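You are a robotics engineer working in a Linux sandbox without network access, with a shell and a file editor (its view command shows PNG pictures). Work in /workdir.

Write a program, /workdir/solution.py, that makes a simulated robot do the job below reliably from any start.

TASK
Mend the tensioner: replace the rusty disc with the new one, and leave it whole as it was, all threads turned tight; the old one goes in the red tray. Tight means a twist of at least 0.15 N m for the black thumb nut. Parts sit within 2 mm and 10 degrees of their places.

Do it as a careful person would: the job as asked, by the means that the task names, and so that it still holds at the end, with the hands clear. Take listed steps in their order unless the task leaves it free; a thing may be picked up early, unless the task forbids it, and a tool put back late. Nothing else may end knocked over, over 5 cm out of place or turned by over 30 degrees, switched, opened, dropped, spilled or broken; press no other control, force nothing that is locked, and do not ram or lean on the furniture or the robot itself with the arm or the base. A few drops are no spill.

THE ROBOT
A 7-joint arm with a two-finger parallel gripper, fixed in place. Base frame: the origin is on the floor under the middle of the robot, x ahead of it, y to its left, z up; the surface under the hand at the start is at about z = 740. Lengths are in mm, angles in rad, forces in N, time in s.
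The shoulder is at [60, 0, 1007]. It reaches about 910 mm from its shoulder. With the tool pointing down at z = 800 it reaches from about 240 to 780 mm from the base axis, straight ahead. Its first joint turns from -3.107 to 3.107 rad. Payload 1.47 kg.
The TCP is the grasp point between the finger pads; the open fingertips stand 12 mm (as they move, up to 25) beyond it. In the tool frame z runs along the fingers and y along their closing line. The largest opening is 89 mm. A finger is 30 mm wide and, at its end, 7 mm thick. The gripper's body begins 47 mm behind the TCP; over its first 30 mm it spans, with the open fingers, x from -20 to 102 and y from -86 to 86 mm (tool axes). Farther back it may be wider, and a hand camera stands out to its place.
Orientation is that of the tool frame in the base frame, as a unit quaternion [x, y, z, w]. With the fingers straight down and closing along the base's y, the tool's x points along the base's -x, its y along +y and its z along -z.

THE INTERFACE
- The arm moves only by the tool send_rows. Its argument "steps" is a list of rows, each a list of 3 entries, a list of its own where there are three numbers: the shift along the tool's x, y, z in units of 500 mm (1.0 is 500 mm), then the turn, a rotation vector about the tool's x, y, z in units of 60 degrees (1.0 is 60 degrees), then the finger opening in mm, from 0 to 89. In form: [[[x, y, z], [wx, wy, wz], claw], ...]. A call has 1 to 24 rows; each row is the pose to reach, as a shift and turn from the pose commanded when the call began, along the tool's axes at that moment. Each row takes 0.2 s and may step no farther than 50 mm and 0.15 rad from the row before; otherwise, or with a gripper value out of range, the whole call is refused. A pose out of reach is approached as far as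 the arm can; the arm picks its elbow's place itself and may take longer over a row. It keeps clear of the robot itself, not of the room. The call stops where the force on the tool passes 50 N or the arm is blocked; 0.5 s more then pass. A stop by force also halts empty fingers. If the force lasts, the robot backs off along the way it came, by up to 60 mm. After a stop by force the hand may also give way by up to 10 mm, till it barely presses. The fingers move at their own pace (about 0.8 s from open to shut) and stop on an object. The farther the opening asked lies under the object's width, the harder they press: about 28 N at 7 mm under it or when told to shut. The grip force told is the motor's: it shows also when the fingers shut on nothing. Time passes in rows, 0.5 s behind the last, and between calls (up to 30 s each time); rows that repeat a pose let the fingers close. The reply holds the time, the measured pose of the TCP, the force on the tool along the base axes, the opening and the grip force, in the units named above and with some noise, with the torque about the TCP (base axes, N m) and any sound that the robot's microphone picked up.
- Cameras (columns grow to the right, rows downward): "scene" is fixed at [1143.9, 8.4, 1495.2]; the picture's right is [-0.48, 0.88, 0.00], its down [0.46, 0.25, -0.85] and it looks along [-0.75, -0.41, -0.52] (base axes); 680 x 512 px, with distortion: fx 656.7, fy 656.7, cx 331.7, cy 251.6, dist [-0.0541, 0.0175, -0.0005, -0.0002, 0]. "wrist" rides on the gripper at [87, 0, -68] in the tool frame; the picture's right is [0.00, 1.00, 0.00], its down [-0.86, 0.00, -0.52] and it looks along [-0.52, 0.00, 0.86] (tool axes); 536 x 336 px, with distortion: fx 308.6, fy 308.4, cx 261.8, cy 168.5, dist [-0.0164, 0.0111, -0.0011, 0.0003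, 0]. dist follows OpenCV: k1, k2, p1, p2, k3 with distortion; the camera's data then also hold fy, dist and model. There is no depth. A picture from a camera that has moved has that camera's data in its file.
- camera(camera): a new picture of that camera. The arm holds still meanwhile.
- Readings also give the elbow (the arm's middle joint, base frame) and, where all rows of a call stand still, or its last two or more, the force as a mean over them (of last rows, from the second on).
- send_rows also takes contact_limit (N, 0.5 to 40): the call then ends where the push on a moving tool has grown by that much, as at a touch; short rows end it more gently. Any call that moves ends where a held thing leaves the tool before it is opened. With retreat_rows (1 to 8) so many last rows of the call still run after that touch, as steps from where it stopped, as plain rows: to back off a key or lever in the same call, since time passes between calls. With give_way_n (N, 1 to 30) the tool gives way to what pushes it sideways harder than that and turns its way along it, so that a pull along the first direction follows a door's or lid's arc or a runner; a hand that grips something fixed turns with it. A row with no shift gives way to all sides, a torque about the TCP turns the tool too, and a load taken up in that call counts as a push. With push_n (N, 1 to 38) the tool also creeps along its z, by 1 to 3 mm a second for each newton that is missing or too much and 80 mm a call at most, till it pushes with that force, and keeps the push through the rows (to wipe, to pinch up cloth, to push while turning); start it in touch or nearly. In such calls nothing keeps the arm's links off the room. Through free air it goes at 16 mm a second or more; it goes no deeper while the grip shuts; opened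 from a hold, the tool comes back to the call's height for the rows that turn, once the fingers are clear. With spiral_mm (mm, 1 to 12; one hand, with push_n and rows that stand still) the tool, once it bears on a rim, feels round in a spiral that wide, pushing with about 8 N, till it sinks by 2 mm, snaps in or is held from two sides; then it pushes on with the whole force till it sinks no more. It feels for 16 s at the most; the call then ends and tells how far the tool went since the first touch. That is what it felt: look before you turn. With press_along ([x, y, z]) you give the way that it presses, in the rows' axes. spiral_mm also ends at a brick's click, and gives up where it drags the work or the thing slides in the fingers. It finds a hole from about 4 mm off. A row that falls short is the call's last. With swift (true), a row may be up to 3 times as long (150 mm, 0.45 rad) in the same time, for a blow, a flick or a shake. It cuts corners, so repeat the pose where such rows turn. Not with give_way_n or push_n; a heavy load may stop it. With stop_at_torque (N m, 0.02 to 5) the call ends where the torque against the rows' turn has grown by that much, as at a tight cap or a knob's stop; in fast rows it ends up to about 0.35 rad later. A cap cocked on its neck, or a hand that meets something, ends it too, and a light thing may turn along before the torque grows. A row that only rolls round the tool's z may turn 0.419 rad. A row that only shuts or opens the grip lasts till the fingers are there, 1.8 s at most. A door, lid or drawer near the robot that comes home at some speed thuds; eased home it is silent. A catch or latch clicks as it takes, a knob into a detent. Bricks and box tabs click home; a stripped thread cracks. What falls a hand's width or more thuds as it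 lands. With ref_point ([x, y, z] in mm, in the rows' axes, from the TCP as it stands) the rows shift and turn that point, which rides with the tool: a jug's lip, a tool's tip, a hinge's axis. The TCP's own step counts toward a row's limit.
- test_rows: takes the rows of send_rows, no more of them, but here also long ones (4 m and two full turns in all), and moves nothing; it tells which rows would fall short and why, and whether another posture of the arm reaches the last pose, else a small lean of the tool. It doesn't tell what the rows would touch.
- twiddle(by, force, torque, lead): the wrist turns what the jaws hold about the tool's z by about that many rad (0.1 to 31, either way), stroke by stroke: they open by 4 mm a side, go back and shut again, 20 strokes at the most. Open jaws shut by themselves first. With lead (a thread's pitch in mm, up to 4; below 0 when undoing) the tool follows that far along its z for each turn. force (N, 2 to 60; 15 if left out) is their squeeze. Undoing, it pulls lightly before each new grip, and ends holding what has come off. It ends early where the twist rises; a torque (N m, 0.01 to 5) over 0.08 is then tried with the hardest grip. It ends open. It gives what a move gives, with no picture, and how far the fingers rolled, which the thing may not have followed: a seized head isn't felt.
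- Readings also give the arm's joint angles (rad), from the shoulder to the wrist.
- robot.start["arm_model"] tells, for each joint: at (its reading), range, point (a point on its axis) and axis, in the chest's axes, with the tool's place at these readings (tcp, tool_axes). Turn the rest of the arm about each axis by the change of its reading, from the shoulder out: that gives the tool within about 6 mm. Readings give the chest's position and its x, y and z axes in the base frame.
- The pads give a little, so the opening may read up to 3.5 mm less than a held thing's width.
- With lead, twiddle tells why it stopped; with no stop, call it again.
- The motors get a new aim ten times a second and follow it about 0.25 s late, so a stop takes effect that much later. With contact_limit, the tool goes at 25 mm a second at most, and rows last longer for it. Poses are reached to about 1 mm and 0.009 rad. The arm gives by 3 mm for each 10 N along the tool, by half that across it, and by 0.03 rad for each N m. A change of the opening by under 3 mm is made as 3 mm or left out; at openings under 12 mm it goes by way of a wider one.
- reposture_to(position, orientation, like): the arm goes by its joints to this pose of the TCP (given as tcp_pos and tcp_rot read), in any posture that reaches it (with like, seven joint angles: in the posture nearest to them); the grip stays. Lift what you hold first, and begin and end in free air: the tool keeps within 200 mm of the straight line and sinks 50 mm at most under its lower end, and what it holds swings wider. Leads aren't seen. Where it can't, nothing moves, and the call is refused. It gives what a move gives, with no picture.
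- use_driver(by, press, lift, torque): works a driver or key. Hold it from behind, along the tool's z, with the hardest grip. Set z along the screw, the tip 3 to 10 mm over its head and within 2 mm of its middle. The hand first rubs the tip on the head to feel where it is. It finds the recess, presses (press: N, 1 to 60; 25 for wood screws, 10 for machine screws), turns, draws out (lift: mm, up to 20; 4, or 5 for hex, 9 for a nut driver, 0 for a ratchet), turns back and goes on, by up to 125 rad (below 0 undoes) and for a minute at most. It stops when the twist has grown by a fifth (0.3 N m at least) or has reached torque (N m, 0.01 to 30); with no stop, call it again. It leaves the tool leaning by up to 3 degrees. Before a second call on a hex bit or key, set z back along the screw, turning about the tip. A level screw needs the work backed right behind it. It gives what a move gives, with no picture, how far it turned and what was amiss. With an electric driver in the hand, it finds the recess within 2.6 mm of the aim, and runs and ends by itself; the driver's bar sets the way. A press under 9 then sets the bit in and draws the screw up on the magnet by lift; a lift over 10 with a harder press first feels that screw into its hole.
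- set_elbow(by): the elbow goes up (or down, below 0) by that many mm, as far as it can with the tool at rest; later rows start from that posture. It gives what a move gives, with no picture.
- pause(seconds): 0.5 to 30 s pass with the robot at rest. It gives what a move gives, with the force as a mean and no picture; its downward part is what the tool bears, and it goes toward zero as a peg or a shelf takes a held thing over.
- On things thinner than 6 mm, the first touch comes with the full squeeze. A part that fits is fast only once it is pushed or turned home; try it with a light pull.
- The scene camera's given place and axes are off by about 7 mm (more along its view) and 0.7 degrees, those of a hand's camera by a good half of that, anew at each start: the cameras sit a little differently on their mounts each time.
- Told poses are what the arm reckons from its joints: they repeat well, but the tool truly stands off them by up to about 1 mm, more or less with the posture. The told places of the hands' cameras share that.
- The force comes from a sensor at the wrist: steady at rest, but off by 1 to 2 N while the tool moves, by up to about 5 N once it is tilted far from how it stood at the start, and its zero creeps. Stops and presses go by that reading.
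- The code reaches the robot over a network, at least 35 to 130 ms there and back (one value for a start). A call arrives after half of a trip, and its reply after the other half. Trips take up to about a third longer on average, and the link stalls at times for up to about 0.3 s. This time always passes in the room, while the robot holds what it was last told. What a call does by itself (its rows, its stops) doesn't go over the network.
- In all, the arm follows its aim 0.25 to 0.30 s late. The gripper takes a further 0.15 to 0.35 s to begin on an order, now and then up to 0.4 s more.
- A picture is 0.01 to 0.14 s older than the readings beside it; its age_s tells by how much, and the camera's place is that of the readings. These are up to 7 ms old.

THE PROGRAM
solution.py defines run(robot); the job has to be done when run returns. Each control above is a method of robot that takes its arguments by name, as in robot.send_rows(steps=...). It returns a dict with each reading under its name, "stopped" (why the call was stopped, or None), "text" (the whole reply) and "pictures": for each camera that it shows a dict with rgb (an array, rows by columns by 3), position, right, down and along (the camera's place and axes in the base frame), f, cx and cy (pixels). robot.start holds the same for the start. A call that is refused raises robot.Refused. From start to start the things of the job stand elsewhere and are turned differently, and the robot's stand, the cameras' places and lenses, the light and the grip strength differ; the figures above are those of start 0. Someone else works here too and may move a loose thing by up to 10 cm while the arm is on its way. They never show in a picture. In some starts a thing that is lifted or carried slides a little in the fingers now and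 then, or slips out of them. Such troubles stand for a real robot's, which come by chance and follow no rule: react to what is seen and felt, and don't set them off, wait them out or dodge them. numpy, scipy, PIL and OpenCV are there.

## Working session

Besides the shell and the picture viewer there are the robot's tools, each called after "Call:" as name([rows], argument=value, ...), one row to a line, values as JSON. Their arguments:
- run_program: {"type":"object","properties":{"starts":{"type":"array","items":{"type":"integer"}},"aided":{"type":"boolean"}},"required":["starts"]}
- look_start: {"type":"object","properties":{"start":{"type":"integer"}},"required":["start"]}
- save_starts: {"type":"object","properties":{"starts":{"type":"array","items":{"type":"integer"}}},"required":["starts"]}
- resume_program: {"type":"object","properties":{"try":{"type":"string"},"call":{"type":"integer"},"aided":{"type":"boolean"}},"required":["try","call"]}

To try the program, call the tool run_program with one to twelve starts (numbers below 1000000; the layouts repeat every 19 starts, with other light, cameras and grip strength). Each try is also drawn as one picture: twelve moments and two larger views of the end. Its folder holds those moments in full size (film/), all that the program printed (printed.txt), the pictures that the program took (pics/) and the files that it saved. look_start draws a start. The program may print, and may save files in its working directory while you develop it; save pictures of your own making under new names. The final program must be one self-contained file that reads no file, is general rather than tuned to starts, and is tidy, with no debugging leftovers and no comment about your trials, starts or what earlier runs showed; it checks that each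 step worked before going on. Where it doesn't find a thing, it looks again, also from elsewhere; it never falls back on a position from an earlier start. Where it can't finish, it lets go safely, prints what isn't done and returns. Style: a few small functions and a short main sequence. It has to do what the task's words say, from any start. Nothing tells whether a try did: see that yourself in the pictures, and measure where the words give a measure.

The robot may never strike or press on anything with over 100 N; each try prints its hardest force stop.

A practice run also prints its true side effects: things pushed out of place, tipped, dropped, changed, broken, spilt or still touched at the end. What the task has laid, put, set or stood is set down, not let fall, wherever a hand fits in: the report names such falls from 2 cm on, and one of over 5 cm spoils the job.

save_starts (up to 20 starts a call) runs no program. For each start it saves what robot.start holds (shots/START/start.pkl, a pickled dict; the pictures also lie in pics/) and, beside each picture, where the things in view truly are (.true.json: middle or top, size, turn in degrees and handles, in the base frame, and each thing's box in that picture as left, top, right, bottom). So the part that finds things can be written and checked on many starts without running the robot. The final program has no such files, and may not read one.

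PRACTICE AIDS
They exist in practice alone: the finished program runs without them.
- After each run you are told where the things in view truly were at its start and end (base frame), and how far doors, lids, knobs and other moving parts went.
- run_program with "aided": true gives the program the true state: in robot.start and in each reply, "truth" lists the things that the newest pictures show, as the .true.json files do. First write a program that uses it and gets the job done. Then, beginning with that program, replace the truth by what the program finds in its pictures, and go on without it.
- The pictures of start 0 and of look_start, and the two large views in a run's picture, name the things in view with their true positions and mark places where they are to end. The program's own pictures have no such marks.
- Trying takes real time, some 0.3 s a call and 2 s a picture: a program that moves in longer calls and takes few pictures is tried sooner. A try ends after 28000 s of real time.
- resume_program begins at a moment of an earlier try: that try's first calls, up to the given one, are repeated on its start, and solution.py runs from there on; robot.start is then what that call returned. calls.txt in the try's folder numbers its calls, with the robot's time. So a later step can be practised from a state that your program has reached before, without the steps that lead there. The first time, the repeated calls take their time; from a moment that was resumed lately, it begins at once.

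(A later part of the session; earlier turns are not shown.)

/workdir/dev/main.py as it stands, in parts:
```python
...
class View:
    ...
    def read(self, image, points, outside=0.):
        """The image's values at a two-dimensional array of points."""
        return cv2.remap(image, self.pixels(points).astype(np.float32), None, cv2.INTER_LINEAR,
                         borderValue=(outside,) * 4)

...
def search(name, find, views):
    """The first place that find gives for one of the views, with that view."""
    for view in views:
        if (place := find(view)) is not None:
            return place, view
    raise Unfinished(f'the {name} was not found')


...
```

```bash
cd /workdir; sed -n 1,420p dev/main.py
```

```text
"""Mend the thread tensioner: take it apart, swap the rusty disc for the new one and build it up again.

Lengths are in mm and angles in rad. The place of a part is the middle of its underside.
A rim is an arc round an upright axis: radius, height, first and last angle (degrees from the side that
faces the camera) and a number of samples, negative where there should be no edge.
A tint is log red/green, log blue/green and log brightness, each relative to the table.
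"""
from functools import partial
from itertools import chain
from typing import NamedTuple

import cv2
import numpy as np
from scipy.optimize import least_squares
from scipy.spatial.transform import Rotation


class Part(NamedTuple):
    name: str
    width: float
    height: float
    seat: float  # height of its place on the stud over the table
    grip: float  # height of the fingertips over that place when it is taken off
    tint: tuple
    rims: tuple
    rough: float = 0.  # the least roughness of its face in a picture


DOME = ((14, 1, 0, 345, 28), (4.1, 4, 0, 330, 12))
NUT = Part('thumb nut', 26, 14, 96, 2, (-.05, .01, -.6),
           ((13, 14, 90, 270, 20), (13, 2, -70, 70, 14), (4.1, 14, 0, 330, 10)))
SPRING = Part('cone spring', 19, 16, 74, 1.5, (-.04, .01, -.4),
              ((9.3, .3, -90, 90, 16), (7, 14.2, 90, 270, 16), (7.5, 7, -80, 80, 10),
               (11.5, -.7, -90, 90, -16), (9, 15.2, 90, 270, -16)), rough=.07)
WASHER = Part('brass washer', 22, 8, 66, 1.5, (.15, -.65, .1),
              ((11, 8, 0, 345, 24), (11, .5, -70, 70, 10), (4.1, 8, 0, 330, 10)))
UPPER = Part('upper disc', 28, 4, 62, .7, (-.12, .08, -.75),
             ((13.8, 3.5, 0, 345, 28), (7.5, 3, -80, 80, 6), (3, 2, 0, 330, 10)))
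RUSTY = Part('rusty disc', 28, 4, 58, -3, (.38, -.42, -.55), DOME)
NEW = Part('new disc', 28, 4, 58, -3, (-.01, .04, .3), DOME)
STACK = (NUT, SPRING, WASHER, UPPER)

STUD_TOP, NUT_TOP = 102, 104
FLANGE = ((15.9, 32.4, -100, 100, 30),)
NUT_FACE = ((13, NUT_TOP, 90, 270, 24), (4.1, NUT_TOP, 0, 330, 12), (2.1, STUD_TOP, 0, 315, 8))
GREY, GREEN, RED, WOOD = (0, 0, -.1), (-.19, -.06, -.35), (.7, -.03, -.6), (.14, -.2, 0)
SUPPORTS = ((GREY, 0), (RED, 4), (WOOD, 8), (WOOD, 18), (GREEN, 30))  # table, tray, board, peg, block

UP = np.array([0., 0., 1.])
SHOULDER = np.array([60., 0., 1007.])
FINGERTIPS = np.array([0., 0., 24.5])
TABLE_Z = 740.
CLEAR, HIGH = 125, 200  # heights of the fingertips over the table for travelling and for looking round
ROLL = 2.3  # the wrist works between -ROLL and ROLL; at either end the camera is on the robot's side
MOST_LEAN = .5
LEAD = ROLL / np.pi  # how far the nut goes along its 1 mm thread in one stroke of the wrist
TIGHT = .17  # N m: the twist asked for, with a margin


class Unfinished(Exception):
    """A step could not be done."""


class Missed(Unfinished):
    """A part is not where it was meant to be and has to be fetched again."""


# Geometry

def level(angle):
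    return np.stack([np.cos(angle), np.sin(angle), 0 * angle], -1)


def square(half, step):
    ticks = np.arange(-half, half + step / 2, step)
    return np.stack(np.meshgrid(ticks, ticks, [0.]), -1)[:, :, 0]


def circle(radius, count):
    return radius * level(np.arange(count) * 2 * np.pi / count)


def at_height(point, z):
    return np.array([point[0], point[1], z])


def apart(a, b):
    return np.linalg.norm((a - b)[..., :2], axis=-1)


def bearing(point):
    return np.arctan2(point[1], point[0] - SHOULDER[0])


def tool_axes(point, roll, lean):
    """The tool pointing down over a point; at roll 0 its camera is outward and a lean points it outward."""
    return Rotation.from_euler('ZY', [bearing(point) + np.pi - roll, np.pi + lean]).as_matrix()


def reach(z, lean=0.):
    """How far out from the shoulder the fingertips get at this height."""
    wrist_up = z - SHOULDER[2] + 271 * np.cos(lean) - 76 * np.sin(lean)
    return np.sqrt(622 ** 2 - wrist_up ** 2) + 76 * np.cos(lean) + 271 * np.sin(lean)


def within_reach(point, lean=0.):
    return point - max(0, apart(point, SHOULDER) - reach(point[2], lean)) * level(bearing(point))


# Seeing

class View:
    """A picture with the pose of its camera."""

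    def __init__(self, picture, mount=np.zeros(6)):
        self.picture = picture
        tone = cv2.GaussianBlur(np.log(picture['rgb'].astype(np.float32) + 12), (0, 0), .7)
        self.slopes = [cv2.Sobel(tone, -1, dx, 1 - dx, scale=1 / 8) for dx in (1, 0)]
        tint = cv2.GaussianBlur(tone, (0, 0), .8) @ np.float32([[1, 0, 0], [-1, -1, 1], [0, 1, 0]])
        self.tint = tint - np.median(tint, (0, 1))
        self.remount(mount)

    def remount(self, mount):
        """Correct the told camera pose by a shift and a turn in the camera's own axes."""
        axes = np.array([self.picture[key] for key in ('right', 'down', 'along')])
        self.origin = self.picture['position'] + mount[:3] @ axes
        self.axes = Rotation.from_rotvec(mount[3:6]).as_matrix() @ axes
        return self

    def pixels(self, points):
        lens = self.picture
        k1, k2, p1, p2, k3 = lens['dist']
        seen = (points - self.origin) @ self.axes.T
        x, y = (np.clip(seen[..., k] / np.maximum(seen[..., 2], 1), -1.3, 1.3) for k in (0, 1))
        r = x * x + y * y
        swell = 1 + r * (k1 + r * (k2 + r * k3)) + 2 * p1 * y + 2 * p2 * x
        return np.stack([lens['cx'] + lens['f'] * (x * swell + p2 * r),
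                         lens['cy'] + lens['fy'] * (y * swell + p1 * r)], -1)

    def behind(self, point, z):
        """The point at height z on the same line of sight."""
        return self.origin + (point - self.origin) * (z - self.origin[2]) / (point[2] - self.origin[2])

    def read(self, image, points, outside=0.):
        """The image's values at a two-dimensional array of points."""
        return cv2.remap(image, self.pixels(points).astype(np.float32), None, cv2.INTER_LINEAR,
                         borderValue=(outside,) * 4)

    def tints(self, points):
        return self.read(self.tint, points, outside=3.)

    def roughness(self, points):
        return np.linalg.norm([self.read(slope, points, outside=.1) for slope in self.slopes], axis=(0, -1))

    def match(self, places, rims):
        """How well the picture's edges follow the rims, for each of the places."""
        radius, height, angle, sign = np.array([(r, h, a, np.sign(n)) for r, h, first, last, n in rims
                                                for a in np.radians(np.linspace(first, last, abs(n)))]).T
        to_camera = self.origin - places
        angle = angle + np.arctan2(to_camera[:, 1], to_camera[:, 0])[:, None]
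        points = places[:, None] + radius[:, None] * level(angle) + height[:, None] * UP
        run = self.pixels(points + .1 * level(angle + np.pi / 2)) - self.pixels(points)
        run /= np.linalg.norm(run, axis=-1, keepdims=True) + 1e-9
        du, dv = (self.read(slope, points) for slope in self.slopes)
        across = np.linalg.norm(du * run[..., 1:] - dv * run[..., :1], axis=-1)
        along = np.linalg.norm(du * run[..., :1] + dv * run[..., 1:], axis=-1)
        return np.log1p(np.maximum(across - along, 0) / .05) @ sign / np.sum(sign > 0)

    def fit(self, place, rims, span):
        """The best place for the rims within span of a guess, and how well they match there."""
        for half, step in ((span, .6), (.6, .2), (.2, .1)):
            places = place + square(half, step).reshape(-1, 3)
            scores = self.match(places, rims)
            place = places[scores.argmax()]
        return place, scores.max()


def unlike(tints, tint):
    """Distance between tints; up to 1 they count as the same."""
    slack = .06 + .25 * np.hypot(*tint[:2])
    return np.linalg.norm((tints - tint) / [slack, slack, .8], axis=-1)


def face_unlike(view, part, places):
    """How far the picture differs from the part's looks where its face would be, for a grid of places."""
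    face = [places + point for point in circle(.34 * part.width, 12) + min(part.height, 9) * UP]
    tint, rough = (np.median([read(points) for points in face], 0) for read in (view.tints, view.roughness))
    return unlike(tint, part.tint) + 30 * np.maximum(part.rough - rough, 0)


def is_table(view, points):
    tints = view.tints(points)
    return (unlike(tints, GREY) < 1) & (tints[..., 2] < .4) & (view.roughness(points) < .07)


def find_box(view, tint, size, guess, span):
    """The middle of a box of this tint and outline that stands on the table within span of a guess, or None."""
    grid = guess + square(span + size[1], 3)
    mask = np.uint8(unlike(view.tints(grid), tint) < 1)
    mask = cv2.morphologyEx(mask, cv2.MORPH_OPEN, np.ones((3, 3)))
    best, least = None, .6
    for outline in cv2.findContours(mask, cv2.RETR_EXTERNAL, cv2.CHAIN_APPROX_SIMPLE)[0]:
        middle, sides, _ = cv2.minAreaRect(outline)
        place = grid[0, 0] + 3 * np.array([*middle, 0])
        misfit = np.abs(np.log(3 * (np.sort(sides) + 1) / size)).max()
        misfit += max(0, .6 - is_table(view, place + circle(size[1], 40)[None]).mean())
        if misfit < least and apart(place, guess) < span:
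            best, least = place, misfit
    return best


def find_block(view, guess, span=150):
    """The middle of the block's underside; the guess lies on the table too."""
    place = find_box(view, GREEN, (85, 105), guess + 24 * UP, span)
    return None if place is None else place - 24 * UP


def find_tray(view, guess, span):
    """The middle of the tray's floor; the guess lies on the table."""
    place = find_box(view, RED, (103, 133), guess + 15 * UP, span)
    return None if place is None else place - 11 * UP


def find_stud(view, guess):
    """The foot of the stud's axis on the table, near a guess or wherever the block now is, or None."""
    place, score = view.fit(guess, FLANGE, 4)
    if score < 1.75 and (block := find_block(view, guess)) is not None:
        place, score = view.fit(block, FLANGE, 9)
    return place if score >= 1.75 else None


def judge(view, part, guess, stud):
    """Fit a part to the support whose tint lies round the guess; gives its place and a score."""
    middle = guess + part.height / 2 * UP
    around = middle + circle(part.width / 2 + 10, 32)[None]
    tint = np.median(view.tints(around)[0], 0)
    supports = [support for support, _ in SUPPORTS if support != GREEN or apart(guess, stud) < 90]
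    support = min(supports, key=lambda support: unlike(tint, support))
    fits = [view.fit(view.behind(middle, stud[2] + height + part.height / 2) - part.height / 2 * UP, part.rims, 2.4)
            for other, height in SUPPORTS if other == support]
    place, score = max(fits, key=lambda fit: fit[1] - .025 * abs(fit[0][2] - guess[2]))
    doubts = (face_unlike(view, part, place[None, None]).item() - .8, unlike(tint, support) - .8,
              3 * (tint[2] - .35), 10 * (np.median(view.roughness(around)) - .04))
    return place, score - np.maximum(doubts, 0).sum()


def find_part(view, part, guess, span, stud, others):
    """The place of a loose part within span of a guess and not in line with other things, or None."""
    grid = guess + square(span, np.clip(span / 40, .8, 1.8))
    possible = face_unlike(view, part, grid) < 1.3
    for other in [*others, *(stud + height * UP for height in range(30, STUD_TOP, 12))]:
        possible &= apart(grid, view.behind(other, guess[2] + part.height / 2)) > 20
    places, found = grid[possible], []
    if len(places):
        scores = np.concatenate([view.match(some, part.rims) for some in np.array_split(places, 20) if len(some)])
        while len(found) < 8 and scores.max() > .4:
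            best = places[scores.argmax()]
            found.append(judge(view, part, best, stud))
            scores[apart(places, best) < 12] = 0
    place, score = max(found, key=lambda fit: fit[1], default=(None, 0))
    return place if score > (.55 if part is SPRING else 1.) else None


def search(name, find, views):
    """The first place that find gives for one of the views, with that view."""
    for view in views:
        if (place := find(view)) is not None:
            return place, view
    raise Unfinished(f'the {name} was not found')


def calibrate(views, mount, stud, span):
    """Fit the camera's mounting error and the stud's axis to views of the whole tensioner."""
    marks = []
    for view in views:
        top, _ = view.remount(mount).fit(stud, NUT_FACE, span)
        foot, _ = view.fit(top, FLANGE, 5)
        marks += [(view, height, view.pixels(place + height * UP)) for place, height in ((top, NUT_TOP), (foot, 32))]
    spread = np.array([3.5, 3.5, 3.5, .006, .006, .006, 1, 1])

    def errors(x):
        axis = stud + [*x[6:], 0]
        misses = [view.remount(x * spread).pixels(axis + height * UP) - pixel for view, height, pixel in marks]
        return np.concatenate([2 * np.ravel(misses), x[:6]])

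    result = least_squares(errors, np.r_[mount, 0, 0] / spread, loss='soft_l1')
    if np.median(np.abs(result.fun)) > 2:
        raise Unfinished('the pictures of the tensioner do not agree')
    return (result.x * spread)[:6], stud + [*result.x[6:], 0]


def parking_spots(views, stud):
    """Places on the bare table for the parts, close to the block and on the robot's side of it."""
    grid = stud + square(300, 3)
    bare = np.any([is_table(view, grid) for view in views], 0)
    room = 3 * cv2.distanceTransform(np.uint8(bare), cv2.DIST_L2, 5)
    out = apart(grid, SHOULDER)
    cost = np.maximum(apart(grid, stud), 130) + .6 * out - 1.5 * np.minimum(room, 75)
    cost[(room < 42) | (apart(grid, stud) < 115) | (out < 320) | (out > reach(stud[2] + CLEAR))] = np.inf
    spots = []
    while np.isfinite(cost.min()) and len(spots) < 8:
        spots.append(grid.reshape(-1, 3)[cost.argmin()])
        cost[apart(grid, spots[-1]) < 62] = np.inf
    return spots


def clear_rolls(view, part, place, stud, lean):
    """Rolls of the wrist for gripping a loose part, first those with most room for the fingers and the hand."""
    across, along = np.meshgrid(np.linspace(-19, 19, 13), part.width / 2 + np.linspace(5, 22, 7))
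    fingers = np.concatenate([np.stack([across, side * along, 0 * along], -1) for side in (1, -1)])
    support = np.median(view.tints(place + circle(part.width / 2 + 12, 32)[None])[0], 0)

    def cost(roll):
        axes = tool_axes(place, roll, 0)
        points = place + fingers @ axes.T
        in_view = apart(points, view.behind(place + part.height * UP, place[2])) > part.width / 2 + 3
        taken = (unlike(view.tints(points), support) > 1) | (view.roughness(points) > .1)
        x, y, _ = (stud - place) @ axes
        over_stud = -55 < x < 135 and abs(y) < 115 and place[2] < stud[2] + 40
        return 20 * np.mean(taken & in_view) + 10 * over_stud + .1 * abs(roll + ROLL) + .3 * np.cos(roll)

    return sorted((0, -.4, .4) if lean else np.linspace(-ROLL, ROLL, 17), key=cost)


# Moving

class Arm:
    """Moves a working point: the middle between the fingertips, or the place of the part that they hold."""

    def __init__(self, robot):
        self.robot, self.reading = robot, robot.start
        self.offset, self.load, self.opening, self.lean = FINGERTIPS, None, 89., 0.
        self.adopt_measured_pose()

    @property
    def point(self):
        return self.tcp + self.axes @ self.offset

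    def measured(self):
        return np.array(self.reading['tcp_pos']), Rotation.from_quat(self.reading['tcp_rot']).as_matrix()

    def adopt_measured_pose(self):
        self.tcp, self.axes = self.measured()
        closing = np.arctan2(-self.axes[0, 1], self.axes[1, 1])
        self.roll = (bearing(self.point) - closing) % (2 * np.pi) - np.pi

    def stand(self, point):
        """Take up the working posture."""
        axes = tool_axes(point, -ROLL, 0)
        tcp = point - axes @ self.offset
        self.reading = self.robot.reposture_to(position=list(tcp), like=[bearing(point), 0, 0, 1.9, 0, 1.25, -ROLL],
                                               orientation=list(Rotation.from_matrix(axes).as_quat()))
        self.tcp, self.axes, self.roll = tcp, axes, -ROLL

    def rest(self):
        self.reading = self.robot.pause(seconds=.5)
        self.check_load()

    def hold(self, part, place):
        tcp, axes = self.measured()
        self.load, self.offset = part, (place - tcp) @ axes

    def grips(self, part):
        return abs(self.reading['gripper_width'] - part.width) < 2

    def check_load(self):
        if self.load and self.reading['gripper_width'] < self.load.width - 8:
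            raise Missed(f'the {self.load.name} has slipped')

    def shut(self, part):
        self.move(opening=part.width - 11)
        return self.grips(part)

    def release(self, part):
        self.load, self.offset = None, FINGERTIPS
        self.move(opening=part.width + 11)

    def move(self, point=None, roll=None, lean=None, opening=None, step=45., **limit):
        """Go straight to a pose; what is left out stays as it is. False if the limit stopped it short."""
        start = np.r_[self.point, self.roll, self.lean]
        goal = np.r_[self.point if point is None else point, self.roll if roll is None else roll,
                     self.lean if lean is None else lean]
        self.opening = self.opening if opening is None else opening
        way = goal - start
        turn = abs(way[3]) + abs(way[4]) + abs(bearing(goal) - bearing(start))
        upright = np.allclose([*way[:2], *self.offset[:2], *self.axes[:2, 2], goal[4]], 0)
        only_rolls = upright and abs(way[2]) < .2 * abs(way[3])
        count = int(np.ceil(max(np.linalg.norm(way[:3]) / step, turn / (.4 if only_rolls else .13), 1)))
        poses = np.linspace(start, goal, count + 1)[1:]
        return all(self.follow(poses[first:first + 23], limit) for first in range(0, count, 23))

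    def follow(self, poses, limit):
        rows = []
        for pose in poses:
            axes = tool_axes(pose, *pose[3:])
            tcp = pose[:3] - axes @ self.offset
            turn = Rotation.from_matrix(self.axes.T @ axes).as_rotvec()
            turn[2] += 2 * np.pi * np.round((pose[3] - self.roll - turn[2]) / (2 * np.pi))
            rows.append([list((tcp - self.tcp) @ self.axes / 500), list(turn / (np.pi / 3)), self.opening])
        self.reading = self.robot.send_rows(steps=rows, **limit)
        stopped = self.reading['stopped'] or ''
        self.tcp, self.axes, self.roll, self.lean = tcp, axes, pose[3], pose[4]
        if "row's line" in stopped:
            self.tcp = at_height(tcp, self.reading['tcp_pos'][2])
        astray = np.linalg.norm(self.tcp - self.reading['tcp_pos']) > 8
        if astray or stopped and "row's line" not in stopped:
            self.adopt_measured_pose()
        self.check_load()
        if (astray or stopped) and not (stopped and limit):
            raise Unfinished('the arm did not get where it was sent')
        return not stopped

    def feel(self, z, force, step=2.):
        """Go straight up or down to a height. False if a force stopped it short."""
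        step = max(step, abs(z - self.point[2]) / 22)
        return self.move(at_height(self.point, z), step=step, contact_limit=force)


# The job
```

```bash
cd /workdir; sed -n 420,800p dev/main.py; cat dev/debug.py
```

```text
class Job:
    def __init__(self, robot):
        self.robot, self.arm = robot, Arm(robot)
        self.mount = np.zeros(6)
        self.stud = self.tray = at_height(self.arm.point, TABLE_Z)  # the stud's axis at the table's height
        self.fitted = {RUSTY, *STACK}
        self.places, self.spots = {}, []

    @property
    def table_z(self):
        return self.stud[2]

    def look(self):
        self.arm.rest()
        return View(self.robot.camera(camera='wrist')['pictures']['wrist'], self.mount)

    def rise(self):
        if self.arm.point[2] < self.table_z + CLEAR - 3:
            self.arm.move(at_height(self.arm.point, self.table_z + CLEAR), step=15)

    def travel(self, over, height=CLEAR, roll=-ROLL, lean=0., opening=None):
        """Go over a place, as far as the arm reaches, keeping above the stud."""
        arm = self.arm
        self.rise()
        if abs(roll - arm.roll) > 1.3:
            if arm.lean:
                arm.move(within_reach(arm.point), lean=0.)
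            arm.move(roll=roll)
        arm.move(within_reach(at_height(over, self.table_z + height), lean), roll, lean, opening,
                 step=25 if arm.load else 45)

    def look_round(self, near, height=CLEAR + 25):
        """Views from over a place, and then from all round higher up."""
        opening = None if self.arm.load else 89
        self.travel(near, height, opening=opening)
        yield self.look()
        for over in (near, self.stud, *self.spots[:2]):
            for roll in (-1.6, 1.6, ROLL, 0, -ROLL):
                self.travel(over, HIGH, roll)
                yield self.look()

    def find(self, view, part, guess, span):
        others = [place + other.height / 2 * UP for other, place in self.places.items() if other is not part]
        return find_part(view, part, guess, span, self.stud, others)

    def locate(self, part, near, views):
        """Find a loose part. A place counts once it is seen from two sides, which rules out printed pictures."""
        sightings = [near]

        def confirm(view):
            for sighting in sightings:
                place = self.find(view, part, sighting, 4)
                if place is not None and apart(view.behind(place, sighting[2]), sighting) < 5:
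                    return place
            place = self.find(view, part, at_height(view.origin, near[2]), 340)
            if place is not None and apart(place, SHOULDER) < reach(self.table_z + CLEAR, MOST_LEAN):
                sightings.append(place)
            return None

        self.places[part], view = search(part.name, confirm, chain(views, self.look_round(near)))
        return view

    def find_tensioner(self):
        """Look for the block where the scene camera shows it, or else all round; gives the view of it."""
        middle = at_height(SHOULDER, self.table_z)
        lookouts = [(middle + 500 * level(angle), 330) for angle in (0, .8, 1.6, -.8, -1.6)]
        if (guess := find_block(View(self.robot.start['pictures']['scene']), middle, 800)) is not None:
            lookouts.insert(0, (guess, 150))
        for guess, span in lookouts:
            self.arm.stand(middle + 400 * level(bearing(guess)) + 275 * UP)
            view = self.look()
            if (block := find_block(view, guess, span)) is not None:
                self.stud = block
                return view
        raise Unfinished('the tensioner was not found')

    def touch_nut(self):
        """The height of the nut's top, by touch."""
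        self.travel(self.stud, roll=self.arm.roll, opening=16)
        self.arm.move(self.stud + (NUT_TOP + 12) * UP)
        if self.arm.feel(self.table_z + NUT_TOP - 12, 3, step=1.3):
            raise Unfinished('the thumb nut was not felt where it was seen')
        z = self.arm.point[2] - .9
        self.arm.move(self.arm.point + 6 * UP)
        return z

    def survey(self):
        """Measure the stud, the table's height and the camera's mount; find the tray, the new disc and room."""
        first = self.find_tensioner()
        self.stud, _ = search('block', lambda view: find_block(view, self.stud), self.look_round(self.stud, HIGH - 20))
        views = []
        for height, rolls, span in ((HIGH - 20, (-ROLL, 0, ROLL), 20), (CLEAR, (ROLL, 0, -ROLL), 6)):
            for roll in rolls:
                self.travel(self.stud, height, roll)
                views.append(self.look())
            self.mount, self.stud = calibrate(views, self.mount, self.stud, span)
        self.stud = at_height(self.stud, self.touch_nut() - NUT_TOP)
        self.mount, self.stud = calibrate([*views, self.look()], self.mount, self.stud, 4)
        views = [view.remount(self.mount) for view in (first, *views)]
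        self.spots = parking_spots(views, self.stud)
        if len(self.spots) < len(STACK):
            raise Unfinished('there is no room on the table for the parts')
        self.tray, _ = search('red tray', lambda view: find_tray(view, self.stud, 400),
                              chain(views, self.look_round(self.stud)))
        self.locate(NEW, self.stud + 18 * UP, views)

    def go_over_stud(self, roll=-ROLL, lean=0., opening=None):
        """Come to stand over the stud, wherever the block now is; gives the view from there."""
        for _ in range(4):
            self.travel(self.stud, CLEAR, roll, lean, opening)
            view = self.look()
            stud = find_stud(view, self.stud)
            if stud is None:
                stud, _ = search('stud', lambda view: find_stud(view, self.stud), self.look_round(self.stud))
            steady, self.stud = apart(stud, self.stud) < 2, stud
            if steady:
                return view
        raise Unfinished('the block does not stay in its place')

    def regrip_nut(self, height, roll):
        self.arm.release(NUT)
        self.arm.move(self.stud + (height + NUT.grip) * UP, step=15)
        self.arm.move(roll=roll)
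        if not self.arm.shut(NUT):
            raise Unfinished('the thumb nut is not between the fingers')

    def pull_nut(self, height):
        """Give the gripped nut a light pull; True if it comes off."""
        if not self.arm.feel(self.arm.point[2] + 9, 4, step=1):
            return False
        self.arm.hold(NUT, self.stud + (height + 9) * UP)
        self.fitted.remove(NUT)
        return True

    def unscrew_nut(self):
        """Turn the nut stroke by stroke until a light pull takes it off."""
        arm, height = self.arm, NUT_TOP - NUT.height
        self.go_over_stud(ROLL, opening=NUT.width + 11)
        for _ in range(16):
            self.regrip_nut(height, ROLL)
            arm.move(arm.point + LEAD * UP, -ROLL)
            height = min(height + LEAD, NUT.seat + 1)
            if height > NUT.seat - 1 and self.pull_nut(height):
                return
        raise Unfinished('the thumb nut does not come off')

    def take_off(self, part):
        """Grip the top part of the stack and draw it off the stud."""
        arm = self.arm
        self.go_over_stud(opening=part.width + 11)
        place = self.stud + part.seat * UP
        arm.move(place + 20 * UP, step=15)
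        arm.feel(place[2] + part.grip, 3)
        self.fitted.discard(part)
        self.grip(part, place)

    def pick_up(self, part, attempt):
        """Find a loose part and grip it."""
        arm, view = self.arm, self.locate(part, self.places[part], [])
        place = self.places[part]
        lean = next((lean for lean in np.arange(0, MOST_LEAN, .02)
                     if apart(place, SHOULDER) < reach(self.table_z + CLEAR, lean)), MOST_LEAN)
        rolls = clear_rolls(view, part, place, self.stud, lean)
        self.travel(place, CLEAR, rolls[attempt // 2 % len(rolls)], lean, part.width + 11)
        arm.move(place + 45 * UP, step=25)
        place = self.find(self.look(), part, place, 25)
        if place is None:
            raise Missed
        self.places[part] = place
        arm.move(place + 40 * UP)
        arm.feel(place[2] + 6, 3, step=4) and arm.feel(place[2] - 3, 3, step=1.5)
        if arm.point[2] > place[2] + 2.5 + 15 * lean:
            raise Missed
        arm.move(arm.point + .7 * UP)
        self.grip(part, place)

    def grip(self, part, place):
        if not self.arm.shut(part):
            raise Missed
        self.arm.hold(part, place)
        if not self.arm.feel(max(place[2] + 12, min(self.table_z + STUD_TOP + 4, place[2] + 50)), 12, step=4):
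            raise Missed

    def see_load(self, view):
        """Measure how the held part sits between the fingers."""
        arm, part = self.arm, self.arm.load
        tcp, axes = arm.measured()
        sideways = np.cross(axes[:, 1], UP)
        places = tcp + axes @ arm.offset + np.arange(-12, 12, .3)[:, None] * sideways
        place, score = view.fit(places[view.match(places, part.rims).argmax()], part.rims, 1.2)
        if score > .8:
            arm.hold(part, place)

    def bring(self, part, put):
        """Fetch a part from wherever it is and put it; start over when it gets away."""
        for attempt in range(8):
            try:
                if part in self.fitted:
                    self.take_off(part)
                elif not self.arm.load:
                    self.pick_up(part, attempt)
                return put(part)
            except Missed:
                self.recover(part)
        raise Unfinished(f'the {part.name} keeps getting away')

    def recover(self, part):
        """Open the hand and note where to look for the part; one that slips over the stud may be on it."""
        last = at_height(self.arm.point, self.table_z)
        if self.arm.load or part not in self.places:
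            self.places[part] = last
        if self.arm.load and apart(last, self.stud) < 8:
            self.fitted.add(part)
        self.arm.release(part)
        self.rise()

    def set_down(self, part, place):
        """Lower the held part on to a place and let go. False if something is in the way."""
        arm = self.arm
        self.travel(place)
        arm.move(place + 24 * UP, step=25)
        arm.feel(place[2] + 8, 3, step=4) and arm.feel(place[2] - 8, 3)
        if arm.point[2] > place[2] + max(0, -part.grip) + 5:
            return False
        self.places[part] = at_height(arm.point, place[2])
        arm.release(part)
        self.rise()
        return True

    def park(self, part):
        for spot in self.spots:
            free = all(apart(spot, place) > 50 for other, place in self.places.items() if other is not part)
            if free and self.set_down(part, spot):
                return
        raise Unfinished(f'there is no room to put the {part.name} down')

    def discard(self, part):
        """Lay the part in the tray and see that it lies there."""
        for _ in range(3):
            near = at_height(self.tray, self.table_z)
            self.tray, _ = search('red tray', lambda view: find_tray(view, near, 200), self.look_round(near))
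            if self.set_down(part, self.tray):
                break
        else:
            raise Unfinished('the red tray is not free')
        place = self.find(self.look(), part, self.places[part], 25)
        if place is None or abs(place[2] - self.tray[2]) > 1:
            raise Missed

    def slide_on(self, part, shift):
        """Lower the held part over the stud, with a twist where it catches. True once it is down."""
        arm, seat = self.arm, self.table_z + part.seat
        arm.move(self.stud + shift + (STUD_TOP + 3) * UP, step=15)
        for twist in (.8, -.8, 0):
            arm.feel(seat - 4, 5)
            if arm.point[2] < seat + (STUD_TOP - part.seat) / 4:
                return True
            arm.move(arm.point - 1.5 * UP, arm.roll + twist)
        return False

    def put_on(self, part):
        """Put the held part in its place on the stud, or else put it down to be gripped anew."""
        arm = self.arm
        roll = -.4 if arm.lean else -ROLL
        for shift in [np.zeros(3), np.zeros(3), *circle(1.8, 5)]:
            self.see_load(self.go_over_stud(roll, arm.lean))
            if self.slide_on(part, shift):
                arm.release(part)
                self.fitted.add(part)
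                self.places.pop(part, None)
                return
        self.park(part)
        raise Missed(f'the {part.name} does not go on the stud')

    def start_thread(self):
        """Turn the nut on under a light push until it withstands a light pull."""
        for _ in range(4):
            self.go_over_stud(opening=NUT.width + 11)
            self.regrip_nut(NUT.seat, -ROLL)
            self.arm.move(self.arm.point - 2 * UP)
            self.arm.move(roll=ROLL)
            if not self.pull_nut(NUT.seat - 2):
                return
            self.bring(NUT, self.put_on)
        raise Unfinished('the thumb nut does not take on its thread')

    def run_nut_down(self):
        """Turn the nut stroke by stroke until it bears."""
        height = NUT.seat - LEAD
        for _ in range(16):
            self.regrip_nut(height, -ROLL)
            height = max(height - LEAD, NUT_TOP - NUT.height)
            if not self.arm.move(self.stud + (height + NUT.grip) * UP, ROLL, stop_at_torque=.1):
                return self.arm.release(NUT)
        raise Unfinished('the thumb nut does not come to bear')

    def tighten_nut(self):
        """Turn the nut on in small steps, pressing the block to the table, until the twist stays high enough."""
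        arm = self.arm
        for _ in range(8):
            self.go_over_stud(opening=NUT.width + 11)
            self.regrip_nut(NUT_TOP - NUT.height + 1, -ROLL)
            arm.move(arm.point - 2.5 * UP)
            twists = []
            while len(twists) < 25:
                arm.move(roll=arm.roll + .1)
                twists.append(arm.reading['ft_torque'][2])
                if np.sum(np.array(twists[-8:]) > TIGHT) >= 5:
                    return arm.release(NUT)
            arm.release(NUT)
        raise Unfinished('the thumb nut does not get tight')

    def check_height(self):
        if abs(self.touch_nut() - self.table_z - NUT_TOP) > 1.7:
            raise Unfinished('the tensioner does not stand as high as it did')

    def withdraw(self):
        """Put down what is still held and take the hand clear."""
        if part := self.arm.load:
            try:
                self.park(part)
            except Unfinished:
                self.arm.release(part)
        self.arm.move(opening=max(self.arm.opening, 40))
        if self.spots:
            self.travel(self.spots[0], HIGH)


def run(robot):
    job = Job(robot)
    steps = [('survey the table', job.survey), ('unscrew the thumb nut', job.unscrew_nut)]
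    steps += [(f'take off the {part.name}', partial(job.bring, part, job.park)) for part in STACK]
    steps += [('lay the rusty disc in the tray', partial(job.bring, RUSTY, job.discard))]
    steps += [(f'put on the {part.name}', partial(job.bring, part, job.put_on)) for part in (NEW, *STACK[::-1])]
    steps += [('start the nut on its thread', job.start_thread), ('run it down', job.run_nut_down),
              ('tighten it', job.tighten_nut), ('check the height of the stack', job.check_height)]
    try:
        while steps:
            steps[0][1]()
            steps.pop(0)
    except (Unfinished, robot.Refused) as reason:
        print(f'Stopped: {reason}. Not done: {", ".join(name for name, _ in steps)}.')
    job.withdraw()


# ---- development tracing ----
import pickle as _pk, time as _time, traceback as _tb
np.set_printoptions(precision=1, suppress=True, linewidth=200)
_LOG = open('log.txt', 'w'); _S = dict(depth=0, n=0, last=None, truth={}, job=None, t=0)
def _log(*a): print('%6.1f' % _S['t'], '  ' * _S['depth'], *a, file=_LOG, flush=True)
def _f(x):
    if isinstance(x, Part): return x.name
    if isinstance(x, (View, Job, Arm)) or callable(x): return '.'
    if isinstance(x, (tuple, list)): return '(' + ','.join(_f(y) for y in x[:8]) + ')'
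    if isinstance(x, (float, np.floating)): return '%.2f' % x
    if isinstance(x, np.ndarray): return str(x) if x.size < 9 else 'arr'
    return str(x)[:40]
def _trace(fn, name):
    def w(*a, **k):
        _log('>', name, ' '.join(_f(x) for x in a if _f(x) != '.'), *[f'{q}={_f(v)}' for q, v in k.items()]); _S['depth'] += 1; t = _time.process_time()
        try: r = fn(*a, **k)
        except Exception as e:
            _S['depth'] -= 1; _log('!', name, type(e).__name__, e); raise
        _S['depth'] -= 1
        if r is not None or name.startswith('find'): _log('<', name, _f(r), 'cpu %.1f' % (_time.process_time() - t))
        return r
    return w
for _n in list(vars(Job)):
    if callable(getattr(Job, _n)) and _n[0] != '_' and _n not in ('look', 'rise', 'find', 'travel', 'look_round'): setattr(Job, _n, _trace(getattr(Job, _n), _n))
for _n in ('find_block', 'find_tray', 'find_stud', 'find_part', 'parking_spots', 'clear_rolls'): globals()[_n] = _trace(globals()[_n], _n)
_cal = calibrate
def calibrate(*a):
    m, s = _cal(*a); _log('calibrate', m[:3], np.round(m[3:] * 1000), s); return m, s
_hold = Arm.hold
def _h(self, part, place): _hold(self, part, place); _log('hold', part.name, place, 'offset', self.offset)
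Arm.hold = _h
_ji = Job.__init__
def _j(self, robot): _ji(self, robot); _S['job'] = self
Job.__init__ = _j
class _Proxy:
    def __init__(s, r): s._r = r; s.start = r.start; s.Refused = r.Refused
    def __getattr__(s, name):
        def call(**k):
            _S['n'] += 1
            r = getattr(s._r, name)(**k)
            if name == 'camera':
                j = _S['job']; r2 = dict(r, last=_S['last'], mount=j.mount, stud=j.stud)
                _pk.dump(r2, open('v%03d.pkl' % _S['n'], 'wb'))
                tr = [(t['name'][:5], np.round(t['centre'], 1).tolist(), round(t['tilt']), *([round(t['yaw'])] if t['name'][:4] in ('blac', 'gree') else [])) for t in r.get('truth', []) if 'centre' in t and t['name'][:4] in ('disc', 'rust', 'cone', 'bras', 'blac', 'gree')]
                ch = [t for t in tr if t[1:] not in _S['truth'].get(t[0], [])]
                for t in tr: _S['truth'].setdefault(t[0], []).append(t[1:])
                _log('#%d' % _S['n'], 'camera', *ch)
                if j.arm.load and 'truth' in r:
                    tcp, ax = j.arm.measured()
                    for t in r['truth']:
                        if 'centre' in t and np.linalg.norm(t['centre'] - tcp) < 45 and t['size'][0] < 40:
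                            _log('inhand', t['name'][:5], (t['centre'] - t['size'][2] / 2 * UP - tcp) @ ax - j.arm.offset, 'tilt', t['tilt'])
                return r
            _S['last'] = {q: v for q, v in r.items() if q != 'pictures'}; _S['t'] = r['time_s']
            extra = [l[:160] for l in r['text'].split('\n') if any(q in l for q in ('sound', 'heard', 'out of reach', 'left', 'spiral', 'went'))]
            _log('#%d' % _S['n'], name[:5], len(k.get('steps', [])), *[f'{q[:7]}={v}' for q, v in k.items() if q not in ('steps', 'position', 'orientation', 'like', 'seconds')],
                 'p', np.array(r['tcp_pos']), 'F', np.array(r.get('mean force', r['ft_force'])), 'T', r['ft_torque'], 'w', r['gripper_width'], 'j', np.array(r['joint angles'])[[2, 6]], (r['stopped'] or '')[:60], *extra)
            return r
        return call
_run = run
def run(robot):
    try: _run(_Proxy(robot))
    except Exception:
        _log(_tb.format_exc()); raise
```

```bash
cd /workdir; for r in runs/015_*; do echo "== $r"; grep -c . $r/log.txt; grep "^ *!" $r/log.txt | head; grep -n "inhand" $r/log.txt | wc -l; done; ls runs/015_start38; cat runs/015_start38/printed.txt | head
```

```text
== runs/015_start28
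600
6
== runs/015_start29
582
6
== runs/015_start30
581
6
== runs/015_start31
580
4
== runs/015_start32
582
6
== runs/015_start33
579
6
== runs/015_start34
586
6
== runs/015_start35
626
6
== runs/015_start36
607
6
== runs/015_start37
576
6
== runs/015_start38
589
6
== runs/015_start42
581
6
calls.txt
film
film.png
log.txt
pics
printed.txt
solution.py
v003.pkl
v006.pkl
v009.pkl
v013.pkl
v017.pkl
v020.pkl
v024.pkl
v028.pkl
v034.pkl
v039.pkl
v097.pkl
v111.pkl
v125.pkl
v139.pkl
v147.pkl
v155.pkl
v158.pkl
v163.pkl
v175.pkl
v182.pkl
v186.pkl
v196.pkl
v203.pkl
v207.pkl
v217.pkl
v228.pkl
v232.pkl
v242.pkl
v249.pkl
v253.pkl
v263.pkl
v270.pkl
v322.pkl
```

```bash
cd /workdir; python - <<'E'
import re,glob
for r in sorted(glob.glob('runs/015_*')):
    L=open(r+'/log.txt').read().split('\n')
    i=[k for k,l in enumerate(L) if '> tighten_nut' in l][0]
    j=[k for k,l in enumerate(L) if '> check_height' in l][0]
    s=[]
    for l in L[i:j]:
        m=re.search(r'send_ 1 .*T \[[^,]*,[^,]*, ([^\]]*)\]',l)
        if m: s.append(m.group(1))
        if 'regrip' in l: s.append('|')
    print(r[-7:],' '.join(s))
    ih=[re.sub(r'\s+',' ',l.split('inhand')[1]) for l in L if 'inhand' in l]
    print('    ',';'.join(ih))
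    print('    ', 'slide_on',sum('> slide_on' in l for l in L), 'end t', L[-2][:8])
E
```

```text
start28 | 0.0 0.0 0.02 0.03 0.1 0.14 0.16 0.15 0.16 0.18 0.24 0.21 0.25 0.25 0.0
      rusty [ 0.6 -0. -0.9] tilt 1; disc [-0.1 -0.9 -0.3] tilt 1; disc [ 0.4 -0. -0.5] tilt 180; brass [-0.4 -0.3 -0.5] tilt 0; cone [ 5.9 -0.1 0.6] tilt 0; black [0.1 0.2 0.3] tilt 0
     slide_on 5 end t  513.8  
start29 | 0.01 0.01 0.02 0.01 0.13 0.15 0.18 0.28 0.2 0.18 0.24 0.01
      rusty [-0.2 -0.4 0.5] tilt 0; disc [ 0.8 -0.1 0.6] tilt 1; disc [ 0.8 -0.3 0.8] tilt 180; brass [-0.7 -0.5 0.7] tilt 0; cone [ 0.3 -1.3 0.7] tilt 0; black [-0.1 -0.4 0.8] tilt 0
     slide_on 5 end t  536.2  
start30 | -0.01 0.0 0.0 0.0 0.14 0.13 0.23 0.16 0.16 0.24 0.22 0.24 0.23 0.0
      rusty [ 0.6 -0.3 -1.5] tilt 0; disc [-0.7 -0.1 -1.2] tilt 0; disc [ 1.1 0.9 -1.5] tilt 180; brass [-0.2 0.7 -1.3] tilt 0; cone [ 0.6 0.5 -1.6] tilt 0; black [-0.7 -0.2 -1.5] tilt 0
     slide_on 5 end t  506.7  
start31 | 0.0 0.0 0.06 0.02 0.12 0.19 0.18 0.3 0.23 0.26 -0.01
      disc [ 0.5 0.5 -0.7] tilt 180; brass [-1. 0.4 -0.6] tilt 0; cone [ 5.8 0.4 -0.2] tilt 0; black [ 0.1 0.5 -0.5] tilt 1
     slide_on 5 end t  507.0  
start32 | 0.0 -0.01 -0.01 0.0 0.17 0.16 0.18 0.17 0.21 0.22 0.21 0.26 0.0
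      rusty [ 1.3 -0.7 -0.1] tilt 0; disc [ 0.6 0.8 -0.2] tilt 1; disc [ 0.6 -0.6 0.2] tilt 180; brass [0.8 1.1 0.4] tilt 0; cone [-1.4 -0.6 0. ] tilt 0; black [ 0.8 0.1 -0.4] tilt 0
     slide_on 5 end t  528.6  
start33 | 0.01 0.01 -0.01 -0.02 0.13 0.2 0.23 0.21 0.23 0.2 0.01
      rusty [1.6 1. 0.4] tilt 1; disc [ 0.1 -1.3 -0. ] tilt 1; disc [1.8 0.6 0.4] tilt 180; brass [ 1.3 0.3 -0.3] tilt 0; cone [-0.2 0.3 0.1] tilt 1; black [1.9 1.3 0.3] tilt 1
     slide_on 5 end t  504.5  
start34 | 0.01 0.0 -0.02 0.0 0.08 0.15 0.15 0.17 0.19 0.25 0.22 0.21 0.29 0.01
      rusty [ 0.1 -0.1 0.2] tilt 1; disc [ 1.1 -0.5 0.2] tilt 1; disc [ 0.3 0.4 -0. ] tilt 180; brass [-0.5 1.1 -0.2] tilt 0; cone [5.4 1.2 0.2] tilt 0; black [-0.9 -0.4 0.2] tilt 1
     slide_on 5 end t  522.0  
start35 | -0.02 -0.02 -0.01 0.01 0.09 0.12 0.14 0.17 0.22 0.19 0.18 0.22 0.24 -0.02
      rusty [0.3 0.2 0.3] tilt 1; disc [-0.2 0.6 0.2] tilt 1; disc [-0.1 0.8 0.3] tilt 180; brass [-0.8 0.4 -0.2] tilt 0; cone [-1.6 0.2 -0. ] tilt 0; black [-0.7 0.4 0.6] tilt 0
     slide_on 5 end t  521.7  
start36 | 0.0 0.0 0.0 0.01 0.1 0.12 0.17 0.17 0.17 0.18 0.19 0.23 0.19 0.2 0.0
      rusty [ 0.2 0.7 -1.4] tilt 1; disc [-0.5 0.6 -0.8] tilt 1; disc [ 0.2 0.6 -0.7] tilt 180; brass [-0.8 0.3 -0.5] tilt 0; cone [ 4.9 0.1 -1.3] tilt 0; black [ 0.2 -0.2 -1.1] tilt 1
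     slide_on 5 end t  521.8  
start37 | -0.02 -0.02 -0.02 -0.03 0.11 0.12 0.13 0.19 0.18 0.22 0.2 0.25 0.0
      rusty [ 0.5 0.1 -1.3] tilt 1; disc [-0.4 0.3 -0.4] tilt 2; disc [ 1.2 0.3 -1. ] tilt 180; brass [ 0.9 0.5 -0.3] tilt 0; cone [-0.6 0.9 -0.5] tilt 0; black [ 0.7 -0.4 -1. ] tilt 0
     slide_on 5 end t  509.2  
start38 | 0.02 0.01 0.01 0.04 0.1 0.12 0.17 0.2 0.21 0.27 0.28 0.25 0.01
      rusty [-0.3 0.3 -0. ] tilt 1; disc [-0.1 0.8 -1. ] tilt 3; disc [ 0.4 0.1 -0.2] tilt 180; brass [-0.7 0.1 1.9] tilt 0; cone [-0.7 0.2 -0.1] tilt 0; black [ 0.4 -0.3 -0.1] tilt 0
     slide_on 5 end t  527.1  
start42 | 0.02 0.02 0.02 0.04 0.15 0.15 0.19 0.24 0.25 0.27 0.24 0.02
      rusty [ 1. -0.4 0.4] tilt 0; disc [ 1.1 -0.3 -0.1] tilt 1; disc [1.7 0.6 0.2] tilt 180; brass [ 1. -0.2 1. ] tilt 0; cone [-0.2 0.3 0.4] tilt 0; black [1.6 0.3 1. ] tilt 1
     slide_on 5 end t  505.4  
```

View /workdir/runs/015_start38/film.png

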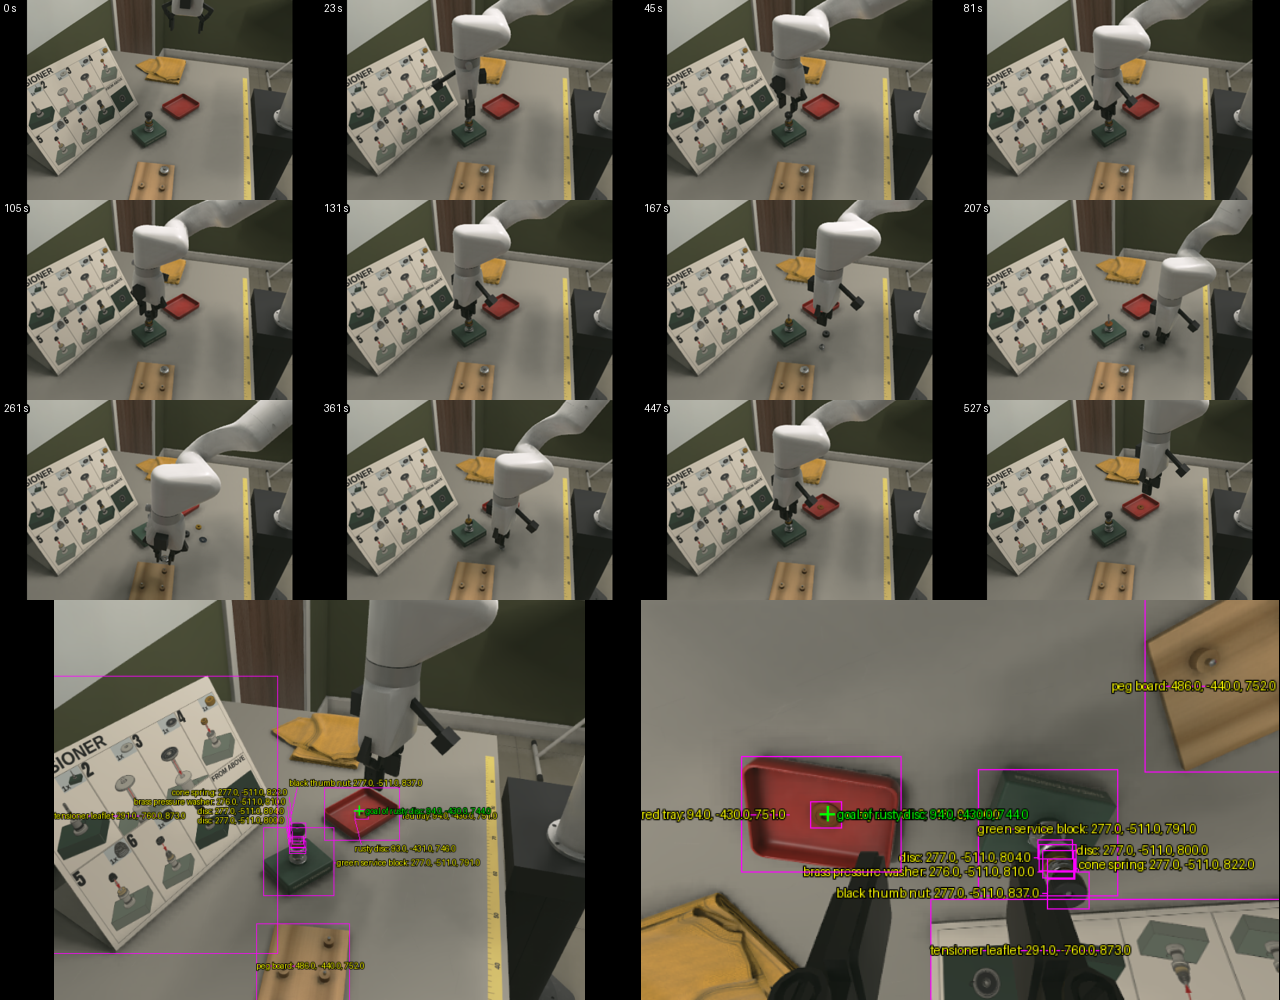

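```bash
cd /workdir; python - <<'E'
import re,glob,pickle,numpy as np
for r in sorted(glob.glob('runs/015_*')+glob.glob('runs/013_*')+glob.glob('runs/012_*')):
    seen={}
    for f in sorted(glob.glob(r+'/v*.pkl')):
        d=pickle.load(open(f,'rb'))
        for t in d.get('truth',[]):
            if 'centre' in t and t['size'][0]>60:
                k=t['name']; v=(tuple(np.round(t['centre'][:2]).astype(int).tolist()),round(t['yaw']))
                s=seen.setdefault(k,[])
                if not s or np.hypot(*(np.array(s[-1][1][0])-v[0]))>1.5 or abs(s[-1][1][1]-v[1])>1: s.append((f[-7:-4],v))
    print(r[5:], {k[:14]:v for k,v in seen.items() if len(v)>1})
E
```

```text
Traceback (most recent call last):
  File "<stdin>", line 7, in <module>
KeyError: 'size'
```

```bash
cd /workdir; python - <<'E'
import re,glob,pickle,numpy as np
d=pickle.load(open('runs/015_start38/v003.pkl','rb'))
for t in d['truth']: print(t)
for r in sorted(glob.glob('runs/015_*')+glob.glob('runs/013_*')+glob.glob('runs/012_*')):
    seen={}
    for f in sorted(glob.glob(r+'/v*.pkl')):
        d=pickle.load(open(f,'rb'))
        for t in d.get('truth',[]):
            if 'centre' in t and 'size' in t and t['size'][0]>60:
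                k=t['name']; v=(tuple(np.round(t['centre'][:2]).astype(int).tolist()),round(t['yaw']))
                s=seen.setdefault(k,[])
                if not s or np.hypot(*(np.array(s[-1][1][0])-v[0]))>1.5 or abs(s[-1][1][1]-v[1])>1: s.append((f[-7:-4],v))
    print(r[5:], {k[:14]:v for k,v in seen.items() if len(v)>1})
E
```

```text
{'name': 'green service block', 'centre': [277.0, -511.0, 791.0], 'size': [100.0, 80.0, 102.0], 'yaw': 143.0, 'tilt': 0, 'foot_top_z': [740.0, 842.0]}
{'name': 'disc', 'centre': [422.0, -419.0, 760.0], 'size': [28.0, 28.0, 4.0], 'yaw': 8.0, 'tilt': 0, 'foot_top_z': [758.0, 762.0]}
{'name': 'disc', 'centre': [277.0, -511.0, 804.0], 'size': [28.0, 28.0, 4.0], 'yaw': 143.0, 'tilt': 180, 'foot_top_z': [802.0, 806.0]}
{'name': 'brass pressure washer', 'centre': [277.0, -511.0, 810.0], 'size': [22.0, 22.0, 8.0], 'yaw': 143.0, 'tilt': 0, 'foot_top_z': [806.0, 814.0]}
{'name': 'cone spring', 'centre': [277.0, -511.0, 822.0], 'size': [19.0, 19.0, 16.0], 'yaw': 143.0, 'tilt': 0, 'foot_top_z': [814.0, 830.0]}
{'name': 'black thumb nut', 'centre': [277.0, -511.0, 837.0], 'size': [26.0, 26.0, 14.0], 'yaw': 143.0, 'tilt': 0, 'foot_top_z': [830.0, 844.0]}
{'name': 'rusty disc', 'centre': [277.0, -511.0, 800.0], 'size': [28.0, 28.0, 4.0], 'yaw': 143.0, 'tilt': 0, 'foot_top_z': [798.0, 802.0]}
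{'name': 'red tray', 'top': [94.0, -430.0, 744.0], 'size': [116.0, 86.0], 'yaw': 146.0}
{'name': 'red tray', 'centre': [94.0, -430.0, 751.0], 'size': [130.0, 100.0, 22.0], 'yaw': 146.0, 'tilt': 0, 'foot_top_z': [740.0, 762.0]}
{'name': 'peg board', 'centre': [486.0, -440.0, 752.0], 'size': [180.0, 120.0, 25.0], 'yaw': -172.0, 'tilt': 0, 'foot_top_z': [740.0, 765.0]}
012_start0 {'tensioner leaf': [('003', ((291, -760), 162)), ('296', ((284, -780), 167))]}
012_start16 {'tensioner leaf': [('003', ((190, -713), -173)), ('264', ((189, -717), -174))]}
012_start6 {'tensioner leaf': [('003', ((795, 254), -84)), ('308', ((876, 265), -91)), ('320', ((893, 267), -87))]}
012_start7 {}
013_start20 {}
013_start21 {}
013_start22 {}
013_start23 {}
013_start24 {}
013_start27 {}
015_start28 {}
015_start29 {}
015_start30 {}
015_start31 {}
015_start32 {}
015_start33 {}
015_start34 {}
015_start35 {}
015_start36 {}
015_start37 {}
015_start38 {}
015_start42 {}
```

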